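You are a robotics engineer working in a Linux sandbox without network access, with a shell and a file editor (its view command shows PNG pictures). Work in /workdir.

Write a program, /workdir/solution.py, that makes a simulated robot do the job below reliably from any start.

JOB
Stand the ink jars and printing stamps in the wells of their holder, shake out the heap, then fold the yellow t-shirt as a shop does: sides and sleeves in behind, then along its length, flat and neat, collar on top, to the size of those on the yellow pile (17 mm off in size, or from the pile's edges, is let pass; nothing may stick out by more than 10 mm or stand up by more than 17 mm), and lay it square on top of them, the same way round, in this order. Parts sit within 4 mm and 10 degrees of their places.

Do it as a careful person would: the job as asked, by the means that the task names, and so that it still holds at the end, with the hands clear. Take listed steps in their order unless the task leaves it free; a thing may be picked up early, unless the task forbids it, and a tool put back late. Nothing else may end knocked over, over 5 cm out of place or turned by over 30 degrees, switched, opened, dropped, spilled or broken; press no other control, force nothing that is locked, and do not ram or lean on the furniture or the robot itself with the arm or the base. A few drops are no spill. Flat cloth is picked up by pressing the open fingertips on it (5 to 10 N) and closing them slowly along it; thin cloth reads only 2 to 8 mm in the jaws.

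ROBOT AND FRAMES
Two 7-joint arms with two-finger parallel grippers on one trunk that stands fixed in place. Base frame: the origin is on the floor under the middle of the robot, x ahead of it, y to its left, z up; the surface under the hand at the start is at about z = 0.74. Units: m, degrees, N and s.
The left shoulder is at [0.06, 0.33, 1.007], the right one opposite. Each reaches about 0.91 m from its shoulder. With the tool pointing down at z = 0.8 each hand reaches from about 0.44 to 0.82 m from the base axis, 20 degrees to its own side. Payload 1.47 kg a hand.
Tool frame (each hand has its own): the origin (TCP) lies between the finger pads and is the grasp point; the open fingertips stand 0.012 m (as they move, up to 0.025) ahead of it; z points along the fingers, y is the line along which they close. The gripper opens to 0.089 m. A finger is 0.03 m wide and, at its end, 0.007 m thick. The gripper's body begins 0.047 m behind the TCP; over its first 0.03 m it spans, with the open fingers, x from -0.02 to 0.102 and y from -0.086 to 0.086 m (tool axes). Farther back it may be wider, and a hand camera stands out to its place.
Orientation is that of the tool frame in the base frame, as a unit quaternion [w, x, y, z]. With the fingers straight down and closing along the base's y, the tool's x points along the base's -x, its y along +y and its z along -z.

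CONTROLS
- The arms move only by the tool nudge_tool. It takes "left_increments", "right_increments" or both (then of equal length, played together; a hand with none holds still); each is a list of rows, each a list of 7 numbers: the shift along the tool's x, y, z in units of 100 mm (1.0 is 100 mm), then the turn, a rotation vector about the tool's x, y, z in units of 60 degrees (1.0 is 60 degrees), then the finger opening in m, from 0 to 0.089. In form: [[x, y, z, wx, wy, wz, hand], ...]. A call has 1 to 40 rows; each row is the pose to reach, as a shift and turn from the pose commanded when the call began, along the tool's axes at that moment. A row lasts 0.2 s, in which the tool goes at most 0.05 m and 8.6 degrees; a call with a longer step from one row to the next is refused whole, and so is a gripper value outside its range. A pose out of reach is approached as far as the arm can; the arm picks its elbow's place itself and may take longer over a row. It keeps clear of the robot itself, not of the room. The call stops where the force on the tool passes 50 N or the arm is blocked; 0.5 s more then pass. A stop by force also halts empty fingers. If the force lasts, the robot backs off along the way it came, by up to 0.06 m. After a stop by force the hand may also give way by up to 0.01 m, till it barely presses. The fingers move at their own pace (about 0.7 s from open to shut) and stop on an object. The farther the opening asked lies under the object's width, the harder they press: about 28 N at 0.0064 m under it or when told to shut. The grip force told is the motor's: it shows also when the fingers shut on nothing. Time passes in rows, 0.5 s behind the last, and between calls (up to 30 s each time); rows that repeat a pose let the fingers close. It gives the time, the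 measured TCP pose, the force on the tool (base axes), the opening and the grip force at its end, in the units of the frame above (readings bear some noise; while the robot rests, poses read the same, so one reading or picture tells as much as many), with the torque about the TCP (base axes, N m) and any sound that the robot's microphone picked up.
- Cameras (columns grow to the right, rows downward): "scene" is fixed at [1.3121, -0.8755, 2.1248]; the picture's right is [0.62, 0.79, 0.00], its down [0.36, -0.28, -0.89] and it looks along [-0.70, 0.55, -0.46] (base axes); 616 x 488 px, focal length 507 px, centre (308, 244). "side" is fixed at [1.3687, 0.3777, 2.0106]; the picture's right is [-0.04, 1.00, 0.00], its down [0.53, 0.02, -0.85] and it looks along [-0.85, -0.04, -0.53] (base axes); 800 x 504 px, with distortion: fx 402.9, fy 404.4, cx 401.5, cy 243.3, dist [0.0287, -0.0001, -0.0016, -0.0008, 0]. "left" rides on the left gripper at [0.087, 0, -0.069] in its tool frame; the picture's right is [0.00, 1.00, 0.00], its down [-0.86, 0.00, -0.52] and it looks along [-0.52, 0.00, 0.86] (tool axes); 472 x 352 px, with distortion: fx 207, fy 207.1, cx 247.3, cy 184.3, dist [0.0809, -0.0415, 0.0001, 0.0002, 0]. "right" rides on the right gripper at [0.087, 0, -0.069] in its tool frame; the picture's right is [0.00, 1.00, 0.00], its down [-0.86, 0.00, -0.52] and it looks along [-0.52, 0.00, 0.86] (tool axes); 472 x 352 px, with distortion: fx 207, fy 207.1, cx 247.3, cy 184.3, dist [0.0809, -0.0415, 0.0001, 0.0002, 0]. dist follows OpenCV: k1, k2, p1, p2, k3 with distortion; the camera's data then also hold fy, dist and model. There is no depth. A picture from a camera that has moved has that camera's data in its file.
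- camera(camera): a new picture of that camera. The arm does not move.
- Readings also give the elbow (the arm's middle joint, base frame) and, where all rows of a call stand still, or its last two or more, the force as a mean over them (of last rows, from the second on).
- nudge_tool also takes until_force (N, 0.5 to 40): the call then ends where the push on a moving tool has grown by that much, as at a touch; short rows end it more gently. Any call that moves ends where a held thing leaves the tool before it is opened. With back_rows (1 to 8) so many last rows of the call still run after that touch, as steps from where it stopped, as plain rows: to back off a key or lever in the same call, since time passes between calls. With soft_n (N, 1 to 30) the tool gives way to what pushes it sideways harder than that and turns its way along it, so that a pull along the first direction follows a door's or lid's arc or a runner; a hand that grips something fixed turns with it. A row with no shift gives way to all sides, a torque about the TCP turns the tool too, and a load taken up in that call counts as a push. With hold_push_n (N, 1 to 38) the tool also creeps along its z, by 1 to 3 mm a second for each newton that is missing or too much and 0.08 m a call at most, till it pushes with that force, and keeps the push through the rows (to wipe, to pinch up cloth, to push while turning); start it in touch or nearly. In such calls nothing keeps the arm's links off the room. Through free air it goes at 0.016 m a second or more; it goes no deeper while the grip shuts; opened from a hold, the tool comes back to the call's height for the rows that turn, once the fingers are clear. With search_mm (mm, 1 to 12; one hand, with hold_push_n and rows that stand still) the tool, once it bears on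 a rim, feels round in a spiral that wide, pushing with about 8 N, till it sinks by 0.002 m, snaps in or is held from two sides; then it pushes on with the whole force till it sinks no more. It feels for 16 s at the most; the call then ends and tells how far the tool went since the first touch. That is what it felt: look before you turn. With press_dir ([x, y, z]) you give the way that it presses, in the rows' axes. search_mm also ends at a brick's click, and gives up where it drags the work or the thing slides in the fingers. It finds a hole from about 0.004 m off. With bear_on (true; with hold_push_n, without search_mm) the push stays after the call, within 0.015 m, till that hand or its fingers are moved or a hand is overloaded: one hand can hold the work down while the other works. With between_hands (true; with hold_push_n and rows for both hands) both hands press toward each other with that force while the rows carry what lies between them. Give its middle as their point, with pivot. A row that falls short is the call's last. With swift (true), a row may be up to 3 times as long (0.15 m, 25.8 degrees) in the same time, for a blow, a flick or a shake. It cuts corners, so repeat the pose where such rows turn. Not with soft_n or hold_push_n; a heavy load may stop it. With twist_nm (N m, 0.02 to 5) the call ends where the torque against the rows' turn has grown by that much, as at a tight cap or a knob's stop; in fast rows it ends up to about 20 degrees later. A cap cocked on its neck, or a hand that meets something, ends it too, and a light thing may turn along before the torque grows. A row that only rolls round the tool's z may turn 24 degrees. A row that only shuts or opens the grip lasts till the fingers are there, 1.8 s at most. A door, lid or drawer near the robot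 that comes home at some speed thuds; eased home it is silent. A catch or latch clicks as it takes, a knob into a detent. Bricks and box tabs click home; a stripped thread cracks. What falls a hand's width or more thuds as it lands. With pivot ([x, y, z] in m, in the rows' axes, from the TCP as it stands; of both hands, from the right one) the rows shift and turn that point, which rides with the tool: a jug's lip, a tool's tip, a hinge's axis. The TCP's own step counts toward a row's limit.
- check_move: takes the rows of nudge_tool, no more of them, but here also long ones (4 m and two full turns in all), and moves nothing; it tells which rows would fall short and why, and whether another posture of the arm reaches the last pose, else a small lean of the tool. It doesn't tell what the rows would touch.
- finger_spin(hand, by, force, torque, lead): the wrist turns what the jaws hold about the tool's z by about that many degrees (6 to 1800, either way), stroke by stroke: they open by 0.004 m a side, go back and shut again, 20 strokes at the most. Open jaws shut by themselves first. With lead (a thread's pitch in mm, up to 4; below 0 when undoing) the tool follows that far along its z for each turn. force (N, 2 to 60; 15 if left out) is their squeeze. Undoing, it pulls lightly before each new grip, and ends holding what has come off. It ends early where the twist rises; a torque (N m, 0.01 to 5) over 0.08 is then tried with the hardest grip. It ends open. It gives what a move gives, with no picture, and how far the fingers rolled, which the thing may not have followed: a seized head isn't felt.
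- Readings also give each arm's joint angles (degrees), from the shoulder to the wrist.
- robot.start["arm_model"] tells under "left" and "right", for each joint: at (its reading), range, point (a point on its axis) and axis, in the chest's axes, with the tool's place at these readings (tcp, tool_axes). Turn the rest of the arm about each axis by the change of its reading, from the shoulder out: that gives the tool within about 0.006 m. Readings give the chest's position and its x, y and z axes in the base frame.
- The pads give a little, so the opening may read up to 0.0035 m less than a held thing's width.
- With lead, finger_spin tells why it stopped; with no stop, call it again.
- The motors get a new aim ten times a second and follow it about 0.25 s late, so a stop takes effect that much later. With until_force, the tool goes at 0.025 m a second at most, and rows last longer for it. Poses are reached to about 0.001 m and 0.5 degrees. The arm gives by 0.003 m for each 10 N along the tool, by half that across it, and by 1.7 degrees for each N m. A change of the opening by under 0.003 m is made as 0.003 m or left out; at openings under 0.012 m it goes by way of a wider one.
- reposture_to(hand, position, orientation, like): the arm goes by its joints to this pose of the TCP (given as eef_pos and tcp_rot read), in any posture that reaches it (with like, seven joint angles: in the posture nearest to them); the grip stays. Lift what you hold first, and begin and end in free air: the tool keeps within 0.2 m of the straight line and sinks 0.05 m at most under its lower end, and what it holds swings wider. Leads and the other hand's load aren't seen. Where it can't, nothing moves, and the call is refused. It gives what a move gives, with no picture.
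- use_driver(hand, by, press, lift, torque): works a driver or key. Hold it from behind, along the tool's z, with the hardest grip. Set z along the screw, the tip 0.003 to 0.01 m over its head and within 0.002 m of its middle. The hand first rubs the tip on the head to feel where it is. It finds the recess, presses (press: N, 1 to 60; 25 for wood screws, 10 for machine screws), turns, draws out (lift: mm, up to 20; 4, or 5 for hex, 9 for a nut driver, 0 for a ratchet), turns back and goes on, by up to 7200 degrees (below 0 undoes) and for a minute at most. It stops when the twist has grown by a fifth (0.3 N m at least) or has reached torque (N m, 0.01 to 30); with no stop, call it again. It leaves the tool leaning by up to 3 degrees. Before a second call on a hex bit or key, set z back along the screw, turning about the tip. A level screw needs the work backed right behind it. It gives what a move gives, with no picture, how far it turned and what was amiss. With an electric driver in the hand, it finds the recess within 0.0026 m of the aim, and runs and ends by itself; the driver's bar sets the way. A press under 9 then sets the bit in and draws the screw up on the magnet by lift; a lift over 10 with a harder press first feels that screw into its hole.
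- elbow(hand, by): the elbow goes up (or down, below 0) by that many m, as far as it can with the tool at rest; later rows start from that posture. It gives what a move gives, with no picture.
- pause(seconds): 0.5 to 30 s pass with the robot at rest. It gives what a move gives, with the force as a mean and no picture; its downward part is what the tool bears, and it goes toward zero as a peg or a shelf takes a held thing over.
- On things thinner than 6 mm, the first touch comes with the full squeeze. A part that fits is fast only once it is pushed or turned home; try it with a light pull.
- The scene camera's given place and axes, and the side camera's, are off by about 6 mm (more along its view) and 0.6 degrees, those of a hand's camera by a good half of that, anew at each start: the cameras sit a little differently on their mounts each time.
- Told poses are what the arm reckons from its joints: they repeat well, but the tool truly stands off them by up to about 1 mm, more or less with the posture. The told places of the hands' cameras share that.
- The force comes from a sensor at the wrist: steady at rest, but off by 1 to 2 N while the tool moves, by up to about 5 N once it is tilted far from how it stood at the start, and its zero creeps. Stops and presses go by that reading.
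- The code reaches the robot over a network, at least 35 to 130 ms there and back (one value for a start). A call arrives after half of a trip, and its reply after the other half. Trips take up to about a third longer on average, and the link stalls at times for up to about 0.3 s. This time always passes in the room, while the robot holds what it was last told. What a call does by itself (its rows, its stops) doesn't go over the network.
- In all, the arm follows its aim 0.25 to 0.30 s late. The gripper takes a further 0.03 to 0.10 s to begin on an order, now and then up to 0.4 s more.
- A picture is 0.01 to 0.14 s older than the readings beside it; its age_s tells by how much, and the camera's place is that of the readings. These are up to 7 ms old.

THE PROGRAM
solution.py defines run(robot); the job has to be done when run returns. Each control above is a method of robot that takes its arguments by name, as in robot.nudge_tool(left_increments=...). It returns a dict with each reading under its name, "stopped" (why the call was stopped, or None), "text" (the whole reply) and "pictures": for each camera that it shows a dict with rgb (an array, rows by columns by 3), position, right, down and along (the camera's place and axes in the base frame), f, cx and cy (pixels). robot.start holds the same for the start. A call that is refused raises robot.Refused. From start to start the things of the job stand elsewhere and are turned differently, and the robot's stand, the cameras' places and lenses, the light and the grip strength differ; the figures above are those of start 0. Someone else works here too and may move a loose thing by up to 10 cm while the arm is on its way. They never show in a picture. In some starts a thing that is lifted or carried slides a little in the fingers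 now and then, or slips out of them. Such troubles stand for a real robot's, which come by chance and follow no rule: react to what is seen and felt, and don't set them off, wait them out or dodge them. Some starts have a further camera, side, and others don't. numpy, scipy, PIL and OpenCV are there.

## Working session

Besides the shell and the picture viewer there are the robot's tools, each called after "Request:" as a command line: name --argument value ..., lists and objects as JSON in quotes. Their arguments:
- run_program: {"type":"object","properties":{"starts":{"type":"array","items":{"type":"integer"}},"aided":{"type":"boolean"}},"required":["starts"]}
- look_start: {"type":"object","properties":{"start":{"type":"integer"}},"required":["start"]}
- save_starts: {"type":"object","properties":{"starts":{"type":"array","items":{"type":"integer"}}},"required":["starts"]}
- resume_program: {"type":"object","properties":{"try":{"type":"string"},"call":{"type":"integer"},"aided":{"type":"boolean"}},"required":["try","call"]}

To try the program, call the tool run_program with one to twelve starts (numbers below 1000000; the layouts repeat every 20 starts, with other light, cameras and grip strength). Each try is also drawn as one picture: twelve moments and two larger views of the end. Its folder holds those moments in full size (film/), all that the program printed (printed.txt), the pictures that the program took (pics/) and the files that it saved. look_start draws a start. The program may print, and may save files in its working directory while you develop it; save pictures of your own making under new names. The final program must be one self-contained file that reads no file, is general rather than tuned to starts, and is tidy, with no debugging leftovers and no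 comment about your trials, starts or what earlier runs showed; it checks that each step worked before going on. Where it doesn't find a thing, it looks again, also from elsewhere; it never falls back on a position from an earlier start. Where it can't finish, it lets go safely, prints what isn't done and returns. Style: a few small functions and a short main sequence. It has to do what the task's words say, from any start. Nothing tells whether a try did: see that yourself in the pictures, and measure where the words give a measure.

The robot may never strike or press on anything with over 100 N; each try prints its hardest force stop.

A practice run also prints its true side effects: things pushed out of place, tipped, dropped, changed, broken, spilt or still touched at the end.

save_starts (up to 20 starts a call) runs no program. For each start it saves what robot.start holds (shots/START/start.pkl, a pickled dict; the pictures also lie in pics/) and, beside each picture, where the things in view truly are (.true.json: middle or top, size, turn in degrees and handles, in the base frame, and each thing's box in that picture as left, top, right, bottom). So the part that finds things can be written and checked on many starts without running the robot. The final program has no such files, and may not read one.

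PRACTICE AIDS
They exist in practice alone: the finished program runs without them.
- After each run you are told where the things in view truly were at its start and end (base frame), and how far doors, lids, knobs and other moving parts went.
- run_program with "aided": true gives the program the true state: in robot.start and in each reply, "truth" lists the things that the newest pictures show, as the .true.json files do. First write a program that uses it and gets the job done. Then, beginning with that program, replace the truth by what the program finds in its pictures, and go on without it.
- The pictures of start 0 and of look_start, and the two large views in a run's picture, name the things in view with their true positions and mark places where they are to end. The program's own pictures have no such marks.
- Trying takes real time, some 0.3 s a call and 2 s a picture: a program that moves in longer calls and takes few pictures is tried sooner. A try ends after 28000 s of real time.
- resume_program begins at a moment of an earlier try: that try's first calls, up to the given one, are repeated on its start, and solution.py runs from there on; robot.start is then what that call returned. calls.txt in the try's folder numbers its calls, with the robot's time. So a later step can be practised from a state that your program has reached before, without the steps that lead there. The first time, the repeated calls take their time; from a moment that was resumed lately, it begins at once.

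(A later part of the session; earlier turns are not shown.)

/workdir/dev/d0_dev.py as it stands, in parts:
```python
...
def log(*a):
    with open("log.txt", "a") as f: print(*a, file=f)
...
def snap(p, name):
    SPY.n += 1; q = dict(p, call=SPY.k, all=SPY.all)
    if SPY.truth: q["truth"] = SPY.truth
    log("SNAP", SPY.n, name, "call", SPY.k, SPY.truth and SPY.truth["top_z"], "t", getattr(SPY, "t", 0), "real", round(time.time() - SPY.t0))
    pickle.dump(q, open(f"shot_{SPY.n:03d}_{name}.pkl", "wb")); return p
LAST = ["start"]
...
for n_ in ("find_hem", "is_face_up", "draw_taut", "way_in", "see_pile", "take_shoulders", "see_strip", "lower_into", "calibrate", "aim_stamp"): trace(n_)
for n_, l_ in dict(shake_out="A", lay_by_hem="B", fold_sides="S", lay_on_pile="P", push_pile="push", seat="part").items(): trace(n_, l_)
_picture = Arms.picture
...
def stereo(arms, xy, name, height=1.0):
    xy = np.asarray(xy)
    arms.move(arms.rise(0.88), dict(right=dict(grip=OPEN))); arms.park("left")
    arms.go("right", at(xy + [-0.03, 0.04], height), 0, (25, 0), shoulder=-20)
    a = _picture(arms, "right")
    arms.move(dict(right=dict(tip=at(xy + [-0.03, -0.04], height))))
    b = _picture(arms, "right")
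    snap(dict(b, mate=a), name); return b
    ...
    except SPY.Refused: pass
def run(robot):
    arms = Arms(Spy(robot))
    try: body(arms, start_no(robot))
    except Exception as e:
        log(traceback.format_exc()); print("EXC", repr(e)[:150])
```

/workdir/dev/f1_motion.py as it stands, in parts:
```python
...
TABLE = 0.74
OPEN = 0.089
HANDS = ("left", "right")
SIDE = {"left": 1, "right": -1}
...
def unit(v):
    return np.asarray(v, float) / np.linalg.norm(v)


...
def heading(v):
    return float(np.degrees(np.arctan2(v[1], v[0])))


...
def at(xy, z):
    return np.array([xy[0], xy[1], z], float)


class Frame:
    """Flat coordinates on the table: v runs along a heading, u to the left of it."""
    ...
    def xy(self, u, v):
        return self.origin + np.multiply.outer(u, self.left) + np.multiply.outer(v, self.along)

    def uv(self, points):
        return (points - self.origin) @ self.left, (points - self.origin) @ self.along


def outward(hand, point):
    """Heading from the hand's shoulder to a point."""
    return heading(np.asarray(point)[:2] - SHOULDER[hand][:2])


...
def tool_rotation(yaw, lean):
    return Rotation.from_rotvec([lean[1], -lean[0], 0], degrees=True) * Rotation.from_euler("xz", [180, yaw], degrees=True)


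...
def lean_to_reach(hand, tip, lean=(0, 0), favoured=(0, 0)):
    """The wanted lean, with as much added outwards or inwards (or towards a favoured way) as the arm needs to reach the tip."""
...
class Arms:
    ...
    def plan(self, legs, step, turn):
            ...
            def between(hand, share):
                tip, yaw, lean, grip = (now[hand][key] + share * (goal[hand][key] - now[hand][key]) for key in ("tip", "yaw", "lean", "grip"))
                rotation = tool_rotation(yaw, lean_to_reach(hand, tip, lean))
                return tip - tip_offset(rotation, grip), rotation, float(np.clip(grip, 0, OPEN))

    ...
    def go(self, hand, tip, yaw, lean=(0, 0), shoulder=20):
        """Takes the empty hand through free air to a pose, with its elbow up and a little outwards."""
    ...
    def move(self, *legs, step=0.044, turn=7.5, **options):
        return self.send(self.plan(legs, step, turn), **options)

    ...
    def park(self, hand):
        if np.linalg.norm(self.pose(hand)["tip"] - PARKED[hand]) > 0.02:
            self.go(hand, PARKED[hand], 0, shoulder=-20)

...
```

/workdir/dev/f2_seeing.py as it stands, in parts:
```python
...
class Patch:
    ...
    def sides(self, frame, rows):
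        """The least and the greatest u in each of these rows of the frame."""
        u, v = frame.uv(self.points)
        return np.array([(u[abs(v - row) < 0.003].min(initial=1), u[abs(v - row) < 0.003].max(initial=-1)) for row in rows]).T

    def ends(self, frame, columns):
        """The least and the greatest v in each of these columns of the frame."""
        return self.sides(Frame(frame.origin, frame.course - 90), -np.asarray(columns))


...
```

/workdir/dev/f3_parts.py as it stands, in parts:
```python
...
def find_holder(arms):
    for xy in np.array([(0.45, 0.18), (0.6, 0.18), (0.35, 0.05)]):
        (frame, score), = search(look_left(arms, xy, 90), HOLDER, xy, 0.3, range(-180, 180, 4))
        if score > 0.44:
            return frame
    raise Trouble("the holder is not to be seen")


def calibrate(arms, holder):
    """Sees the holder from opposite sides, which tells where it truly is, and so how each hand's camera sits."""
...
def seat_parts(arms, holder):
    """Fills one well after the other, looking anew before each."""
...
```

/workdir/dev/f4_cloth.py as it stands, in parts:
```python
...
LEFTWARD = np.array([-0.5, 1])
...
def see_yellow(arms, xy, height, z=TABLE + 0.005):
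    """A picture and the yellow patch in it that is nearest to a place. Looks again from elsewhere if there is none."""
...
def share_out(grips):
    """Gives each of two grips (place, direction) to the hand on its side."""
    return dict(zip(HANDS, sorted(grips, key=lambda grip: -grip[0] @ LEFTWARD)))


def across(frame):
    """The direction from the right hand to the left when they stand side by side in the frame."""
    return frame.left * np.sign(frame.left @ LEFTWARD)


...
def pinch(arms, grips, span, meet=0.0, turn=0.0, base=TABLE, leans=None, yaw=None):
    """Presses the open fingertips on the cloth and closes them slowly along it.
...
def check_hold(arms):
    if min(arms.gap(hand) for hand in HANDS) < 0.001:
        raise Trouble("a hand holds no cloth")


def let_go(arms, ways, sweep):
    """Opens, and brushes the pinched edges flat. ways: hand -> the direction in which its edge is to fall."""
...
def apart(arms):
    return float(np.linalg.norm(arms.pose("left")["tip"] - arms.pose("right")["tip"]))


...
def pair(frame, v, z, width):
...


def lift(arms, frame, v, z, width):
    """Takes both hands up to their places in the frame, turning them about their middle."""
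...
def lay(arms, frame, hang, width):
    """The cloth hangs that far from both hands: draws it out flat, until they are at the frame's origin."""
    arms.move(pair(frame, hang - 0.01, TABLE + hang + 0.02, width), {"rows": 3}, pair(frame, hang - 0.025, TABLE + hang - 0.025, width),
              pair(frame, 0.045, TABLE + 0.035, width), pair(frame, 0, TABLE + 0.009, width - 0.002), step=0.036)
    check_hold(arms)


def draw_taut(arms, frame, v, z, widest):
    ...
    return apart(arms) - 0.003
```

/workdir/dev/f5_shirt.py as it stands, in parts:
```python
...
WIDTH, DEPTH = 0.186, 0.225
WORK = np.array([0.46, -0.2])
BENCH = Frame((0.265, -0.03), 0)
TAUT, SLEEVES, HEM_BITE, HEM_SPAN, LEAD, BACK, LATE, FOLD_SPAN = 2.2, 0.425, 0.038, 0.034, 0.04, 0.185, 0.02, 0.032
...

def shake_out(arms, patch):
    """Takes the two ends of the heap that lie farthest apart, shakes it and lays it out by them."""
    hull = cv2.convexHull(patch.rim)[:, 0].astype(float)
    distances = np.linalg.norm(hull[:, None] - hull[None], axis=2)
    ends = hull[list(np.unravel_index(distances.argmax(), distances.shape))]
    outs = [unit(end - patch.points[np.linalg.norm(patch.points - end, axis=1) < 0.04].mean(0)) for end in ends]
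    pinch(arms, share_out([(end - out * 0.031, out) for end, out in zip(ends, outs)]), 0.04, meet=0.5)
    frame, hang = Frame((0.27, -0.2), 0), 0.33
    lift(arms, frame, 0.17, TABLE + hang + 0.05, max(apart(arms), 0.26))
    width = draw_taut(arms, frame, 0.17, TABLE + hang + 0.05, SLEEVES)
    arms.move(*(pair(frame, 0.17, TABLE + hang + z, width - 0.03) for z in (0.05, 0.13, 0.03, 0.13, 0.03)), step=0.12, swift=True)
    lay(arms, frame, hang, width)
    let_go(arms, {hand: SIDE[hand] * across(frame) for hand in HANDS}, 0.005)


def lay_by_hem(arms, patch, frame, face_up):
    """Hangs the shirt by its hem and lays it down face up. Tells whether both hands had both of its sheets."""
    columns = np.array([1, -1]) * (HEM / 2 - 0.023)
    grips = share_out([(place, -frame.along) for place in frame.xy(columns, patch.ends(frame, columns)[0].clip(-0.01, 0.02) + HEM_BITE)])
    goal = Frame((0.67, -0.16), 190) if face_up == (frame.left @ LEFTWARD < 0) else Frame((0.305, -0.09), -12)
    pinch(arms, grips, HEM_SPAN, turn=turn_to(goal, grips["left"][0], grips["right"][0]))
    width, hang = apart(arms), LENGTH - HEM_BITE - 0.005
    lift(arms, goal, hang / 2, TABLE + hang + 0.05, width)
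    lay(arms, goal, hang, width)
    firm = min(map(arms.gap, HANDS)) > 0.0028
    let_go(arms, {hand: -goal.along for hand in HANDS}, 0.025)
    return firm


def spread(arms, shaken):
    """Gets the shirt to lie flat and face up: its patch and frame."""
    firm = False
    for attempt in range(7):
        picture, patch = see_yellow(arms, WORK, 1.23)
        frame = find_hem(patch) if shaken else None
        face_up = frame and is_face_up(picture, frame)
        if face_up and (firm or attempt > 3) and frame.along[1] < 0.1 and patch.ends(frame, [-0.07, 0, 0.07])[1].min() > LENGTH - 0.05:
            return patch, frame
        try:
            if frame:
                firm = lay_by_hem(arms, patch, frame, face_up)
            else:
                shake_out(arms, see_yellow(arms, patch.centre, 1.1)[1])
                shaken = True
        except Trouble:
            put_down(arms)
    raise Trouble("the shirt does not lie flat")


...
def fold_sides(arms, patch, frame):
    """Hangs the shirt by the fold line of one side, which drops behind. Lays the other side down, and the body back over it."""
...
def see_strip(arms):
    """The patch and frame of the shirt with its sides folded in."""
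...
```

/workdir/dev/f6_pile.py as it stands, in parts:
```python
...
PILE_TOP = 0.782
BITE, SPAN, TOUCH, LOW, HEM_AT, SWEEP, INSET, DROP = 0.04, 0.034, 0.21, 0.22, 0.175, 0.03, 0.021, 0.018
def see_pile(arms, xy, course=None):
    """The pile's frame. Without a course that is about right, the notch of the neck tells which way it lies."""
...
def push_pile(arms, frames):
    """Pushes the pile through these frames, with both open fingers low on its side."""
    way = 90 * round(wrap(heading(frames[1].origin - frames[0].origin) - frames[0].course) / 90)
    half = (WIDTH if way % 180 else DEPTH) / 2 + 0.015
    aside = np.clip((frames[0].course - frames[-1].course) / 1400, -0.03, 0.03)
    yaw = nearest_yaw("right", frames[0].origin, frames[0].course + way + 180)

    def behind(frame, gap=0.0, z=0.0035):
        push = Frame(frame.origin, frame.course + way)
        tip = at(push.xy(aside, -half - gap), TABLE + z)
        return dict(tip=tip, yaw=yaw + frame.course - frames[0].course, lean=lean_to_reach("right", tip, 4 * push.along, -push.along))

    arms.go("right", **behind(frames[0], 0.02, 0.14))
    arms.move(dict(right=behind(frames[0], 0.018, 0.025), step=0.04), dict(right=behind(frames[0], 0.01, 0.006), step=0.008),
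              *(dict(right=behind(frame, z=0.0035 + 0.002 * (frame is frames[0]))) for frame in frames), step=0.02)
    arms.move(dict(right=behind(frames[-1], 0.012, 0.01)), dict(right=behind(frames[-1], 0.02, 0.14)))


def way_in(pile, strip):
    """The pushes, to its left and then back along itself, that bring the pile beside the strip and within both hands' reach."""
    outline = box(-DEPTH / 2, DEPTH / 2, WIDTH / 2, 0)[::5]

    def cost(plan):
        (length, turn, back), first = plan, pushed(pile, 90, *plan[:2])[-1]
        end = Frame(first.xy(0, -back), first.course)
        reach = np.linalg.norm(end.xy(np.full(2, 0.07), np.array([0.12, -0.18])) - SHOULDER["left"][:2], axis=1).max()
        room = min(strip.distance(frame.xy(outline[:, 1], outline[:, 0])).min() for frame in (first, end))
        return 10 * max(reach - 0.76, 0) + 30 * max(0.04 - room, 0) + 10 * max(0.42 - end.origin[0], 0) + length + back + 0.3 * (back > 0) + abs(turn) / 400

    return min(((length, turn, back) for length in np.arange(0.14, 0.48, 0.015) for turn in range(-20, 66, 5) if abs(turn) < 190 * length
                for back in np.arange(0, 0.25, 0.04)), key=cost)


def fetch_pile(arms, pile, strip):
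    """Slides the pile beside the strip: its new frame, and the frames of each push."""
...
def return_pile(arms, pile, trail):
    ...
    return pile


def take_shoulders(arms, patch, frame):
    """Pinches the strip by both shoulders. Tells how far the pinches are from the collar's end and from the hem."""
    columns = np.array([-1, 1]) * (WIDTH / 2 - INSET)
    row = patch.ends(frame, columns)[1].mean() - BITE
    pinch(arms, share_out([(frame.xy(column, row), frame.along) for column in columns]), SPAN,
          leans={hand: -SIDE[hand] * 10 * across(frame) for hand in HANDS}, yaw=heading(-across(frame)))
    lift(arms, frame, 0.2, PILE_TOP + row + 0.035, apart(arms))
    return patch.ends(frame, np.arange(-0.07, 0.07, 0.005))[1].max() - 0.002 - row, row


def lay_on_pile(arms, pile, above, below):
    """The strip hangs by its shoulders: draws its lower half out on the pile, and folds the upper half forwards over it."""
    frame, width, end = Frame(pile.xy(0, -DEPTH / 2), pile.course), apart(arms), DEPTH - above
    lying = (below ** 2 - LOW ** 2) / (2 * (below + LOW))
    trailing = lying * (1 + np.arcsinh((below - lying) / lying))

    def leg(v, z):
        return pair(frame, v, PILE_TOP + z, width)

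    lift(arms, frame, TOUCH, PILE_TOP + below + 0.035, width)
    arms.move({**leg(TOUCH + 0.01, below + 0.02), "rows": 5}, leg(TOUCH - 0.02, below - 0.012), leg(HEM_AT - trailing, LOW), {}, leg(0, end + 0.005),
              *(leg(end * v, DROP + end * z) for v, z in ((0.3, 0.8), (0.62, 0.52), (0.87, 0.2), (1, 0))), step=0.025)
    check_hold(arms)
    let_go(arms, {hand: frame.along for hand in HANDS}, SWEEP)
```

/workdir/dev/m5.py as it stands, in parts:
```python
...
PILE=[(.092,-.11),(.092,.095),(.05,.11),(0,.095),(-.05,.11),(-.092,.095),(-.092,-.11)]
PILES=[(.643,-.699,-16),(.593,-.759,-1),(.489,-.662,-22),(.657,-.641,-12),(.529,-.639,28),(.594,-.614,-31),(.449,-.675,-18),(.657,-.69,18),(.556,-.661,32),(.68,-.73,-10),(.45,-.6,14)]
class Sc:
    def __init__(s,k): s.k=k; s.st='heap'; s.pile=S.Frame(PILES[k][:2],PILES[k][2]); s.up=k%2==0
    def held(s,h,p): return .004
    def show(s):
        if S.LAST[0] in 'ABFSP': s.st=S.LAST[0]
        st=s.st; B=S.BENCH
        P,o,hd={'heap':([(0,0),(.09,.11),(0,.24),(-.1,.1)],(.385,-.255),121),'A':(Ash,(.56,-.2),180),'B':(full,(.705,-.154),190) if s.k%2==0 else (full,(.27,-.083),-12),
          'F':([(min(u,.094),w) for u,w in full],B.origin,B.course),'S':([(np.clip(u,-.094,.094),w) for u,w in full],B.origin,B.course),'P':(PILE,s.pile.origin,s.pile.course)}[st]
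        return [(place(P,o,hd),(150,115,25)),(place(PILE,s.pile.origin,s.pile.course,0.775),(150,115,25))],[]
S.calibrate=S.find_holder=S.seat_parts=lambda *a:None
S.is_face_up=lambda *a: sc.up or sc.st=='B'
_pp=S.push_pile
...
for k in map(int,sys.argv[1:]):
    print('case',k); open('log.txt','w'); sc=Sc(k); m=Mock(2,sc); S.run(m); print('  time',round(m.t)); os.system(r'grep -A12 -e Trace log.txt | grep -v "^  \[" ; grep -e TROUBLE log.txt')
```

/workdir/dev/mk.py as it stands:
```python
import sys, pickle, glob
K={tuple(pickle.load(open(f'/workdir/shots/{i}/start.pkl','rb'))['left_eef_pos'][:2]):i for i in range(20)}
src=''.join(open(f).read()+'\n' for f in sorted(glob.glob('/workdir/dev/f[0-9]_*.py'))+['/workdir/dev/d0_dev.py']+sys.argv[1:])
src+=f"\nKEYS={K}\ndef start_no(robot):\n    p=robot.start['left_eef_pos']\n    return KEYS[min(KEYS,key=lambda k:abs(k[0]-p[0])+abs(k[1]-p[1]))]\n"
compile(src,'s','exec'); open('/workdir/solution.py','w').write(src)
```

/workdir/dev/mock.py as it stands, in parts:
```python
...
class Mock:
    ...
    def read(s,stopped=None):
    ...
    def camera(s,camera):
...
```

```bash
cd /workdir/dev; cat > ed.py <<'E'
def sub(f,a,b):
    s=open(f).read(); assert a in s,(f,a); open(f,'w').write(s.replace(a,b))
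def cut(f,a,b,new):
    s=open(f).read(); i=s.index(a); j=s.index(b,i) if b else len(s); open(f,'w').write(s[:i]+new+s[j:])
E
python3 - <<'E'
from ed import *
sub('f1_motion.py','''                rotation = tool_rotation(yaw, lean_to_reach(hand, tip, lean))
                return''','''                rotation = tool_rotation(np.clip(yaw, outward(hand, tip) - 146, outward(hand, tip) + 146), lean_to_reach(hand, tip, lean))
                return''')
sub('f4_cloth.py','''pair(frame, hang - 0.01, TABLE + hang + 0.02, width), {"rows": 3}, pair(frame, hang - 0.025, TABLE + hang - 0.025, width),''','''pair(frame, hang - 0.01 + DRAG, TABLE + hang + 0.02, width), {"rows": 3}, pair(frame, hang - 0.04, TABLE + hang - 0.04, width),''')
sub('f5_shirt.py','BENCH = Frame((0.265, -0.03), 0)','BENCH = Frame((0.265, -0.045), 0)\nDRAG = 0.0')
cut('f5_shirt.py','def shake_out','def lay_by_hem','''def far_ends(patch):
    hull = cv2.convexHull(patch.rim)[:, 0].astype(float)
    distances = np.linalg.norm(hull[:, None] - hull[None], axis=2)
    return hull[list(np.unravel_index(distances.argmax(), distances.shape))]


def sleeve_ends(patch, frame):
    u, v = frame.uv(patch.rim.astype(float))
    return [frame.xy(u, v)[np.argmax(side * u + 0.3 * v)] for side in (1, -1)]


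def shake_out(arms, patch, ends, frame):
    """Takes the cloth by two ends, shakes it and lays it out from the frame's origin."""
    outs = [unit(end - patch.points[np.linalg.norm(patch.points - end, axis=1) < 0.04].mean(0)) for end in ends]
    pinch(arms, share_out([(end - out * 0.031, out) for end, out in zip(ends, outs)]), 0.04, meet=0.5)
    hang = 0.33
    lift(arms, frame, 0.17, TABLE + hang + 0.05, np.clip(apart(arms), 0.26, SLEEVES - 0.03))
    width = draw_taut(arms, frame, 0.17, TABLE + hang + 0.05, SLEEVES)
    arms.move(*(pair(frame, 0.17, TABLE + hang + z, width - 0.03) for z in (0.05, 0.13, 0.03, 0.13, 0.03)), step=0.12, swift=True)
    lay(arms, frame, hang, width)
    let_go(arms, {hand: SIDE[hand] * across(frame) for hand in HANDS}, 0.005)


''')
sub('f5_shirt.py','def lay_by_hem(arms, patch, frame, face_up)','def lay_by_hem(arms, patch, frame)')
sub('f5_shirt.py','if face_up == (frame.left @ LEFTWARD < 0) else Frame((0.305, -0.09), -12)','if frame.left @ LEFTWARD < 0 else Frame((0.305, -0.115), -10)')
cut('f5_shirt.py','''            if frame:
''','''        except Trouble:
            put_down''','''            if face_up:
                firm = lay_by_hem(arms, patch, frame)
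            elif frame:
                shake_out(arms, patch, sleeve_ends(patch, frame), NEAR if frame.left @ LEFTWARD > 0 else FAR)
            else:
                patch = see_yellow(arms, patch.centre, 1.1)[1]
                shake_out(arms, patch, far_ends(patch), NEAR)
                shaken = True
''')
sub('f5_shirt.py','WORK = np','NEAR, FAR = Frame((0.27, -0.2), 0), Frame((0.62, -0.19), 180)\nWORK = np')
sub('f5_shirt.py','min(map(arms.gap, HANDS)) > 0.0028','min(map(arms.gap, HANDS)) > 0.0025')
sub('f6_pile.py','''        return dict(tip=tip, yaw=yaw + frame.course - frames[0].course, lean=lean_to_reach("right", tip, 4 * push.along, -push.along))
''','''        lean = lean_to_reach("right", tip, 4 * push.along, -push.along)
        return dict(tip=tip, yaw=yaw + frame.course - frames[0].course, lean=lean, grip=min(OPEN, 0.75 / max(abs(lean @ push.left), 1)))
''')
sub('f6_pile.py','''    arms.go("right", **behind(frames[0], 0.02, 0.14))''','''    arms.go("right", *(behind(frames[0], 0.02, 0.14)[key] for key in ("tip", "yaw", "lean")))''')
sub('f6_pile.py','range(-20, 66, 5)','range(-20, 46, 5)')
sub('f6_pile.py','max(0.04 - room, 0)','max(0.05 - room, 0)')
sub('f6_pile.py','np.array([0.12, -0.18])','np.array([0.15, -0.15])')
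cut('f6_pile.py','def take_shoulders','def lay_on_pile','''def scoop(arms, patch, frame, row):
    """Takes the strip by its two folded edges, with all their layers."""
    grips = [(frame.xy(edge - side * GRAB, row), side * frame.left) for side, edge in zip((-1, 1), patch.sides(frame, [row])[:, 0])]
    pinch(arms, share_out(grips), GRAB + 0.01, leans={hand: -SIDE[hand] * SPLAY * frame.left for hand in HANDS}, yaw=frame.course)


def take_shoulders(arms, patch, frame):
    """Pinches the strip by both shoulders. Tells how far the pinches are from the collar's end and from the hem."""
    row = patch.ends(frame, [-0.07, 0.07])[1].mean() - 0.028
    scoop(arms, patch, frame, row)
    lift(arms, frame, 0.2, PILE_TOP + row + 0.035, apart(arms))
    return patch.ends(frame, np.arange(-0.07, 0.07, 0.005))[1].max() + 0.013 - row, row - 0.015


def fold_onto_pile(arms, patch, frame, pile):
    fold = patch.ends(frame, np.arange(-0.07, 0.07, 0.005))[1].max() - 0.228
    if MODE == "U":
        scoop(arms, patch, frame, fold + 0.022)
    else:
        grips = [(frame.xy(edge - side * INSET, fold - SPAN / 2), frame.along) for side, edge in zip((-1, 1), patch.sides(frame, [fold])[:, 0])]
        pinch(arms, share_out(grips), SPAN, meet=0.5, yaw=heading(-across(frame)))
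    laid, width = Frame(pile.xy(0, -0.092), pile.course), apart(arms)
    lift(arms, frame, fold, PILE_TOP + 0.24, width)
    HOOK(arms, "hang")
    lift(arms, laid, 0.2 + PULL, PILE_TOP + 0.24, width)
    legs = [pair(laid, v, PILE_TOP + z, width) for v, z in ((0.2 + PULL, 0.2 - PULL / 2), (0.13 + PULL / 2, 0.15), (0.05 + PULL * 0.7, 0.06), (0.01 + PULL / 2, 0.027), (0, DROP))]
    for leg, share in zip(legs, (0, 0, 0.5, 1, 1)):
        for hand in HANDS:
            leg[hand]["lean"] = leg[hand]["lean"] + share * TIP * laid.along
    arms.move({"rows": 3}, *legs, step=0.022)
    check_hold(arms)
    let_go(arms, {hand: SIDE[hand] * laid.left if MODE == "U" else -laid.along for hand in HANDS}, SWEEP)


''')
sub('f6_pile.py','    let_go(arms, {hand: frame.along for hand in HANDS}, SWEEP)','    let_go(arms, {hand: SIDE[hand] * frame.left for hand in HANDS}, SWEEP)')
sub('f6_pile.py','''    lift(arms, frame, TOUCH, PILE''','''    HOOK(arms, "hang")
    lift(arms, frame, TOUCH, PILE''')
sub('d0_dev.py','lay_on_pile="P"','lay_on_pile="P", fold_onto_pile="P"')
sub('d0_dev.py','def run(robot):','''def HOOK(arms, name):
    for c in ("side", "left", "right"):
        try: snap(SPY.camera(camera=c)["pictures"][c], "raw" + name + c)
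        except SPY.Refused: pass
def run(robot):''')
E
cat > e11.py <<'E'
BASE = dict(HEM_BITE=.034, HEM_SPAN=.034, LEAD=.04, BACK=.185, LATE=.02, FOLD_SPAN=.038, DRAG=0., GRAB=.028, SPLAY=9, SPAN=.044, INSET=.018, PULL=.04, TIP=0, DROP=.014, SWEEP=0.)
VARS = {2: dict(MODE="U"), 4: dict(MODE="U", GRAB=.036, DRAG=.03, LEAD=.06, PULL=.02), 0: dict(MODE="U", LATE=0., LEAD=.06, SWEEP=.01), 3: dict(MODE="U", GRAB=.022, SPLAY=13, DRAG=.03, LEAD=.02, PULL=.06), 8: dict(MODE="U", GRAB=.036, LATE=.01, BACK=.17, SWEEP=.015),
        7: dict(MODE="V", TIP=30, DRAG=.03, LATE=0.), 9: dict(MODE="V", SPAN=.056, TIP=30, LEAD=.06, LATE=.01), 1: dict(MODE="V", SPAN=.05, INSET=.012, DRAG=.03, LEAD=.06, BACK=.17), 16: dict(MODE="V", SPAN=.056, TIP=15, LEAD=.02, LATE=0.),
        10: dict(MODE="P", DRAG=.03, LEAD=.06, LATE=0., FOLD_SPAN=.032), 5: dict(MODE="P", GRAB=.036, LEAD=.06, LATE=0.), 17: dict(MODE="P", DRAG=.03, LATE=.01)}
def smooth(arms, pile):
    arms.go("right", at(pile.xy(0, 0), 0.88), pile.course)
    legs = []
    for u, v in ((-.05, .07), (.05, .07), (.05, -0.01), (-.05, -0.01), (-.05, -.088), (.05, -.088)):
        legs += [dict(tip=at(pile.xy(u, v), 0.84), grip=0.05), dict(tip=at(pile.xy(u, v), PILE_TOP + 0.011)), {}, dict(tip=at(pile.xy(u, v), 0.84))]
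    arms.move(*(dict(right=l) for l in legs), step=0.02)
def body(arms, n):
    globals().update({**BASE, **VARS.get(n, VARS[2])})
    arms.park("right")
    try:
        holder = calibrate(arms, find_holder(arms)); log("shift", {h: (1000 * v).round(1).tolist() for h, v in arms.camera_shift.items()})
        seat_parts(arms, holder)
    except Trouble as e: log("PARTS FAILED", e)
    LAST[0] = "heap"
    fold_sides(arms, *spread(arms, False))
    patch, frame = see_strip(arms)
    stereo(arms, frame.xy(0, 0.17), "S2", 1.1)
    LAST[0] = "pile0"
    pile, trail = fetch_pile(arms, see_pile(arms, np.array([0.55, -0.66])), patch)
    if MODE == "P": lay_on_pile(arms, pile, *take_shoulders(arms, patch, frame))
    else: fold_onto_pile(arms, patch, frame, pile)
    stereo(arms, pile.origin, "P1", 1.04)
    smooth(arms, pile)
    stereo(arms, pile.origin, "P2", 1.04)
    pile = return_pile(arms, pile, trail)
E
python3 - <<'E'
from ed import *
sub('m5.py',"'A':(Ash,(.56,-.2),180),","'A':(Ash,(.56,-.2),180) if s.k%2==0 or s.shakes<2 else (Ash,(.33,-.19),0),")
sub('m5.py',"s.k=k; s.st","s.k=k; s.shakes=0; s.st")
sub('m5.py',"S.is_face_up=lambda *a: sc.up or sc.st=='B'","S.is_face_up=lambda *a: sc.up or sc.shakes>1\n_so=S.shake_out\ndef so(*a): _so(*a); sc.shakes+=1\nS.shake_out=so\nS.HOOK=lambda *a:0")
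sub('m5.py',"(full,(.27,-.083),-12)","(full,(.27,-.109),-10)")
sub('m5.py',"m=Mock(2,sc)","m=Mock([2,7,10][k%3],sc)")
sub('m5.py',"(.68,-.73,-10)","(.69,-.718,-16)")
E
python3 mk.py e11.py; python3 m5.py 0 1 2 3 4 5 6 7 8 9 10 2>&1 | cut -c1-170 | grep -v time
```

```text
case 0
  MOCK 42 clearance 0.014 {'left': [0.29, -0.14, 1.14], 'right': [0.65, -0.14, 1.14]}
  MOCK 43 clearance 0.016 {'left': [0.29, -0.14, 1.14], 'right': [0.65, -0.14, 1.14]}
  MOCK 44 clearance 0.017 {'left': [0.29, -0.13, 0.78], 'right': [0.65, -0.13, 0.78]}
  push F(0.6451,-0.6995,-15.9) F(0.6518,-0.2941,14.1)
  push F(0.6544,-0.2934,14.0) F(0.4216,-0.3516,14.0)
  push F(0.4233,-0.3509,14.0) F(0.6544,-0.2934,14.0)
  push F(0.6566,-0.2929,14.0) F(0.6451,-0.6995,-15.9)
case 1
  MOCK 57 clearance 0.012 {'left': [0.29, -0.14, 1.14], 'right': [0.65, -0.14, 1.14]}
  MOCK 58 clearance 0.015 {'left': [0.29, -0.14, 1.14], 'right': [0.65, -0.14, 1.14]}
  MOCK 59 clearance 0.017 {'left': [0.29, -0.13, 0.78], 'right': [0.65, -0.13, 0.78]}
  push F(0.5949,-0.7590,-1.1) F(0.4771,-0.3574,33.9)
  MOCK 85 clearance 0.004 {'left': [0.46, 0.03, 0.8], 'right': [0.46, -0.12, 0.8]}
  MOCK 86 clearance 0.007 {'left': [0.46, 0.03, 0.77], 'right': [0.46, -0.12, 0.77]}
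  MOCK 87 clearance 0.007 {'left': [0.46, 0.03, 0.77], 'right': [0.46, -0.12, 0.77]}
  push F(0.4791,-0.3563,33.7) F(0.5949,-0.7590,-1.1)
case 2
  MOCK 42 clearance 0.014 {'left': [0.29, -0.14, 1.13], 'right': [0.65, -0.14, 1.14]}
  MOCK 43 clearance 0.016 {'left': [0.29, -0.14, 1.13], 'right': [0.65, -0.14, 1.14]}
  MOCK 44 clearance 0.018 {'left': [0.29, -0.13, 0.78], 'right': [0.65, -0.13, 0.78]}
  push F(0.4915,-0.6628,-21.8) F(0.4874,-0.3217,23.2)
  push F(0.4899,-0.3206,23.2) F(0.4915,-0.6628,-21.8)
case 3
  MOCK 57 clearance 0.012 {'left': [0.29, -0.14, 1.14], 'right': [0.65, -0.14, 1.14]}
  MOCK 58 clearance 0.015 {'left': [0.29, -0.14, 1.14], 'right': [0.65, -0.14, 1.14]}
  MOCK 59 clearance 0.017 {'left': [0.29, -0.13, 0.78], 'right': [0.65, -0.13, 0.78]}
  push F(0.6588,-0.6414,-12.1) F(0.6564,-0.2941,12.9)
  push F(0.6581,-0.2936,12.9) F(0.4241,-0.3471,12.9)
  push F(0.4261,-0.3466,12.8) F(0.6581,-0.2936,12.9)
  push F(0.6600,-0.2931,12.8) F(0.6588,-0.6414,-12.1)
case 4
  MOCK 42 clearance 0.014 {'left': [0.29, -0.14, 1.14], 'right': [0.65, -0.14, 1.14]}
  MOCK 43 clearance 0.016 {'left': [0.29, -0.14, 1.14], 'right': [0.65, -0.14, 1.14]}
  MOCK 44 clearance 0.017 {'left': [0.29, -0.13, 0.78], 'right': [0.65, -0.13, 0.78]}
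  push F(0.5314,-0.6377,28.1) F(0.4179,-0.3713,18.1)
  MOCK 67 clearance 0.004 {'left': [0.46, 0.03, 0.8], 'right': [0.46, -0.12, 0.8]}
  MOCK 68 clearance 0.007 {'left': [0.46, 0.03, 0.77], 'right': [0.46, -0.12, 0.77]}
  MOCK 69 clearance 0.007 {'left': [0.46, 0.03, 0.77], 'right': [0.46, -0.12, 0.77]}
  push F(0.4206,-0.3702,18.4) F(0.5314,-0.6377,28.1)
case 5
  MOCK 57 clearance 0.012 {'left': [0.29, -0.14, 1.14], 'right': [0.65, -0.14, 1.14]}
  MOCK 58 clearance 0.015 {'left': [0.29, -0.14, 1.14], 'right': [0.65, -0.14, 1.14]}
  MOCK 59 clearance 0.017 {'left': [0.29, -0.13, 0.78], 'right': [0.65, -0.13, 0.78]}
  push F(0.5961,-0.6153,-31.0) F(0.6586,-0.2930,9.0)
  push F(0.6606,-0.2926,9.1) F(0.4236,-0.3305,9.1)
  push F(0.4258,-0.3301,9.0) F(0.6606,-0.2926,9.1)
  push F(0.6626,-0.2921,9.1) F(0.5961,-0.6153,-31.0)
case 6
  MOCK 42 clearance 0.014 {'left': [0.29, -0.14, 1.14], 'right': [0.65, -0.14, 1.14]}
  MOCK 43 clearance 0.016 {'left': [0.29, -0.14, 1.14], 'right': [0.65, -0.14, 1.14]}
  MOCK 44 clearance 0.017 {'left': [0.29, -0.13, 0.78], 'right': [0.65, -0.13, 0.78]}
  push F(0.4508,-0.6759,-18.4) F(0.4308,-0.3940,26.6)
  push F(0.4333,-0.3929,26.6) F(0.4508,-0.6759,-18.4)
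case 7
  MOCK 57 clearance 0.012 {'left': [0.29, -0.14, 1.14], 'right': [0.65, -0.14, 1.14]}
  MOCK 58 clearance 0.015 {'left': [0.29, -0.14, 1.14], 'right': [0.65, -0.14, 1.14]}
  MOCK 59 clearance 0.017 {'left': [0.29, -0.13, 0.78], 'right': [0.65, -0.13, 0.78]}
  push F(0.6594,-0.6892,17.9) F(0.4967,-0.3470,32.9)
  MOCK 85 clearance 0.004 {'left': [0.46, 0.03, 0.8], 'right': [0.46, -0.12, 0.8]}
  MOCK 86 clearance 0.007 {'left': [0.46, 0.03, 0.77], 'right': [0.46, -0.12, 0.77]}
  MOCK 87 clearance 0.007 {'left': [0.46, 0.03, 0.77], 'right': [0.46, -0.12, 0.77]}
  push F(0.4984,-0.3456,33.1) F(0.6594,-0.6892,17.9)
case 8
  MOCK 42 clearance 0.014 {'left': [0.29, -0.14, 1.13], 'right': [0.65, -0.14, 1.14]}
  MOCK 43 clearance 0.016 {'left': [0.29, -0.14, 1.13], 'right': [0.65, -0.14, 1.14]}
  MOCK 44 clearance 0.018 {'left': [0.29, -0.13, 0.78], 'right': [0.65, -0.13, 0.78]}
  push F(0.5582,-0.6597,32.2) F(0.4192,-0.3887,22.2)
  push F(0.4214,-0.3876,22.4) F(0.5582,-0.6597,32.2)
case 9
  MOCK 57 clearance 0.012 {'left': [0.29, -0.14, 1.14], 'right': [0.65, -0.14, 1.14]}
  MOCK 58 clearance 0.015 {'left': [0.29, -0.14, 1.14], 'right': [0.65, -0.14, 1.14]}
  MOCK 59 clearance 0.017 {'left': [0.29, -0.13, 0.78], 'right': [0.65, -0.13, 0.78]}
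  push F(0.6924,-0.7187,-15.9) F(0.6806,-0.2856,19.1)
  push F(0.6829,-0.2848,18.9) F(0.4559,-0.3625,18.9)
  push F(0.4581,-0.3618,18.8) F(0.6829,-0.2848,18.9)
  push F(0.6854,-0.2840,18.9) F(0.6924,-0.7187,-15.9)
case 10
  MOCK 42 clearance 0.014 {'left': [0.29, -0.14, 1.14], 'right': [0.65, -0.14, 1.14]}
  MOCK 43 clearance 0.016 {'left': [0.29, -0.14, 1.14], 'right': [0.65, -0.14, 1.14]}
  MOCK 44 clearance 0.017 {'left': [0.29, -0.13, 0.78], 'right': [0.65, -0.13, 0.78]}
  push F(0.4524,-0.5991,14.3) F(0.4163,-0.2971,-0.7)
  MOCK 70 clearance 0.004 {'left': [0.46, 0.03, 0.8], 'right': [0.46, -0.12, 0.8]}
  MOCK 71 clearance 0.007 {'left': [0.46, 0.03, 0.77], 'right': [0.46, -0.12, 0.77]}
  MOCK 72 clearance 0.007 {'left': [0.46, 0.03, 0.77], 'right': [0.46, -0.12, 0.77]}
  push F(0.4192,-0.2972,-0.7) F(0.4524,-0.5991,14.3)
```

```bash
cd /workdir/dev; python3 - <<'E'
from ed import *
sub('f5_shirt.py','BENCH = Frame((0.265, -0.045), 0)','BENCH = Frame((0.27, -0.025), -6)')
sub('f6_pile.py','meet=0.5, yaw=heading(-across(frame)))','meet=0.5, leans={hand: -SIDE[hand] * 8 * frame.left for hand in HANDS}, yaw=heading(-across(frame)))')
E
python3 mk.py e11.py; python3 m5.py 0 1 2 3 4 5 6 7 8 9 10 2>&1 | cut -c1-170 | grep -v -e time -e push | head -40
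```

```text
case 0
case 1
case 2
case 3
case 4
case 5
case 6
case 7
case 8
case 9
case 10
```

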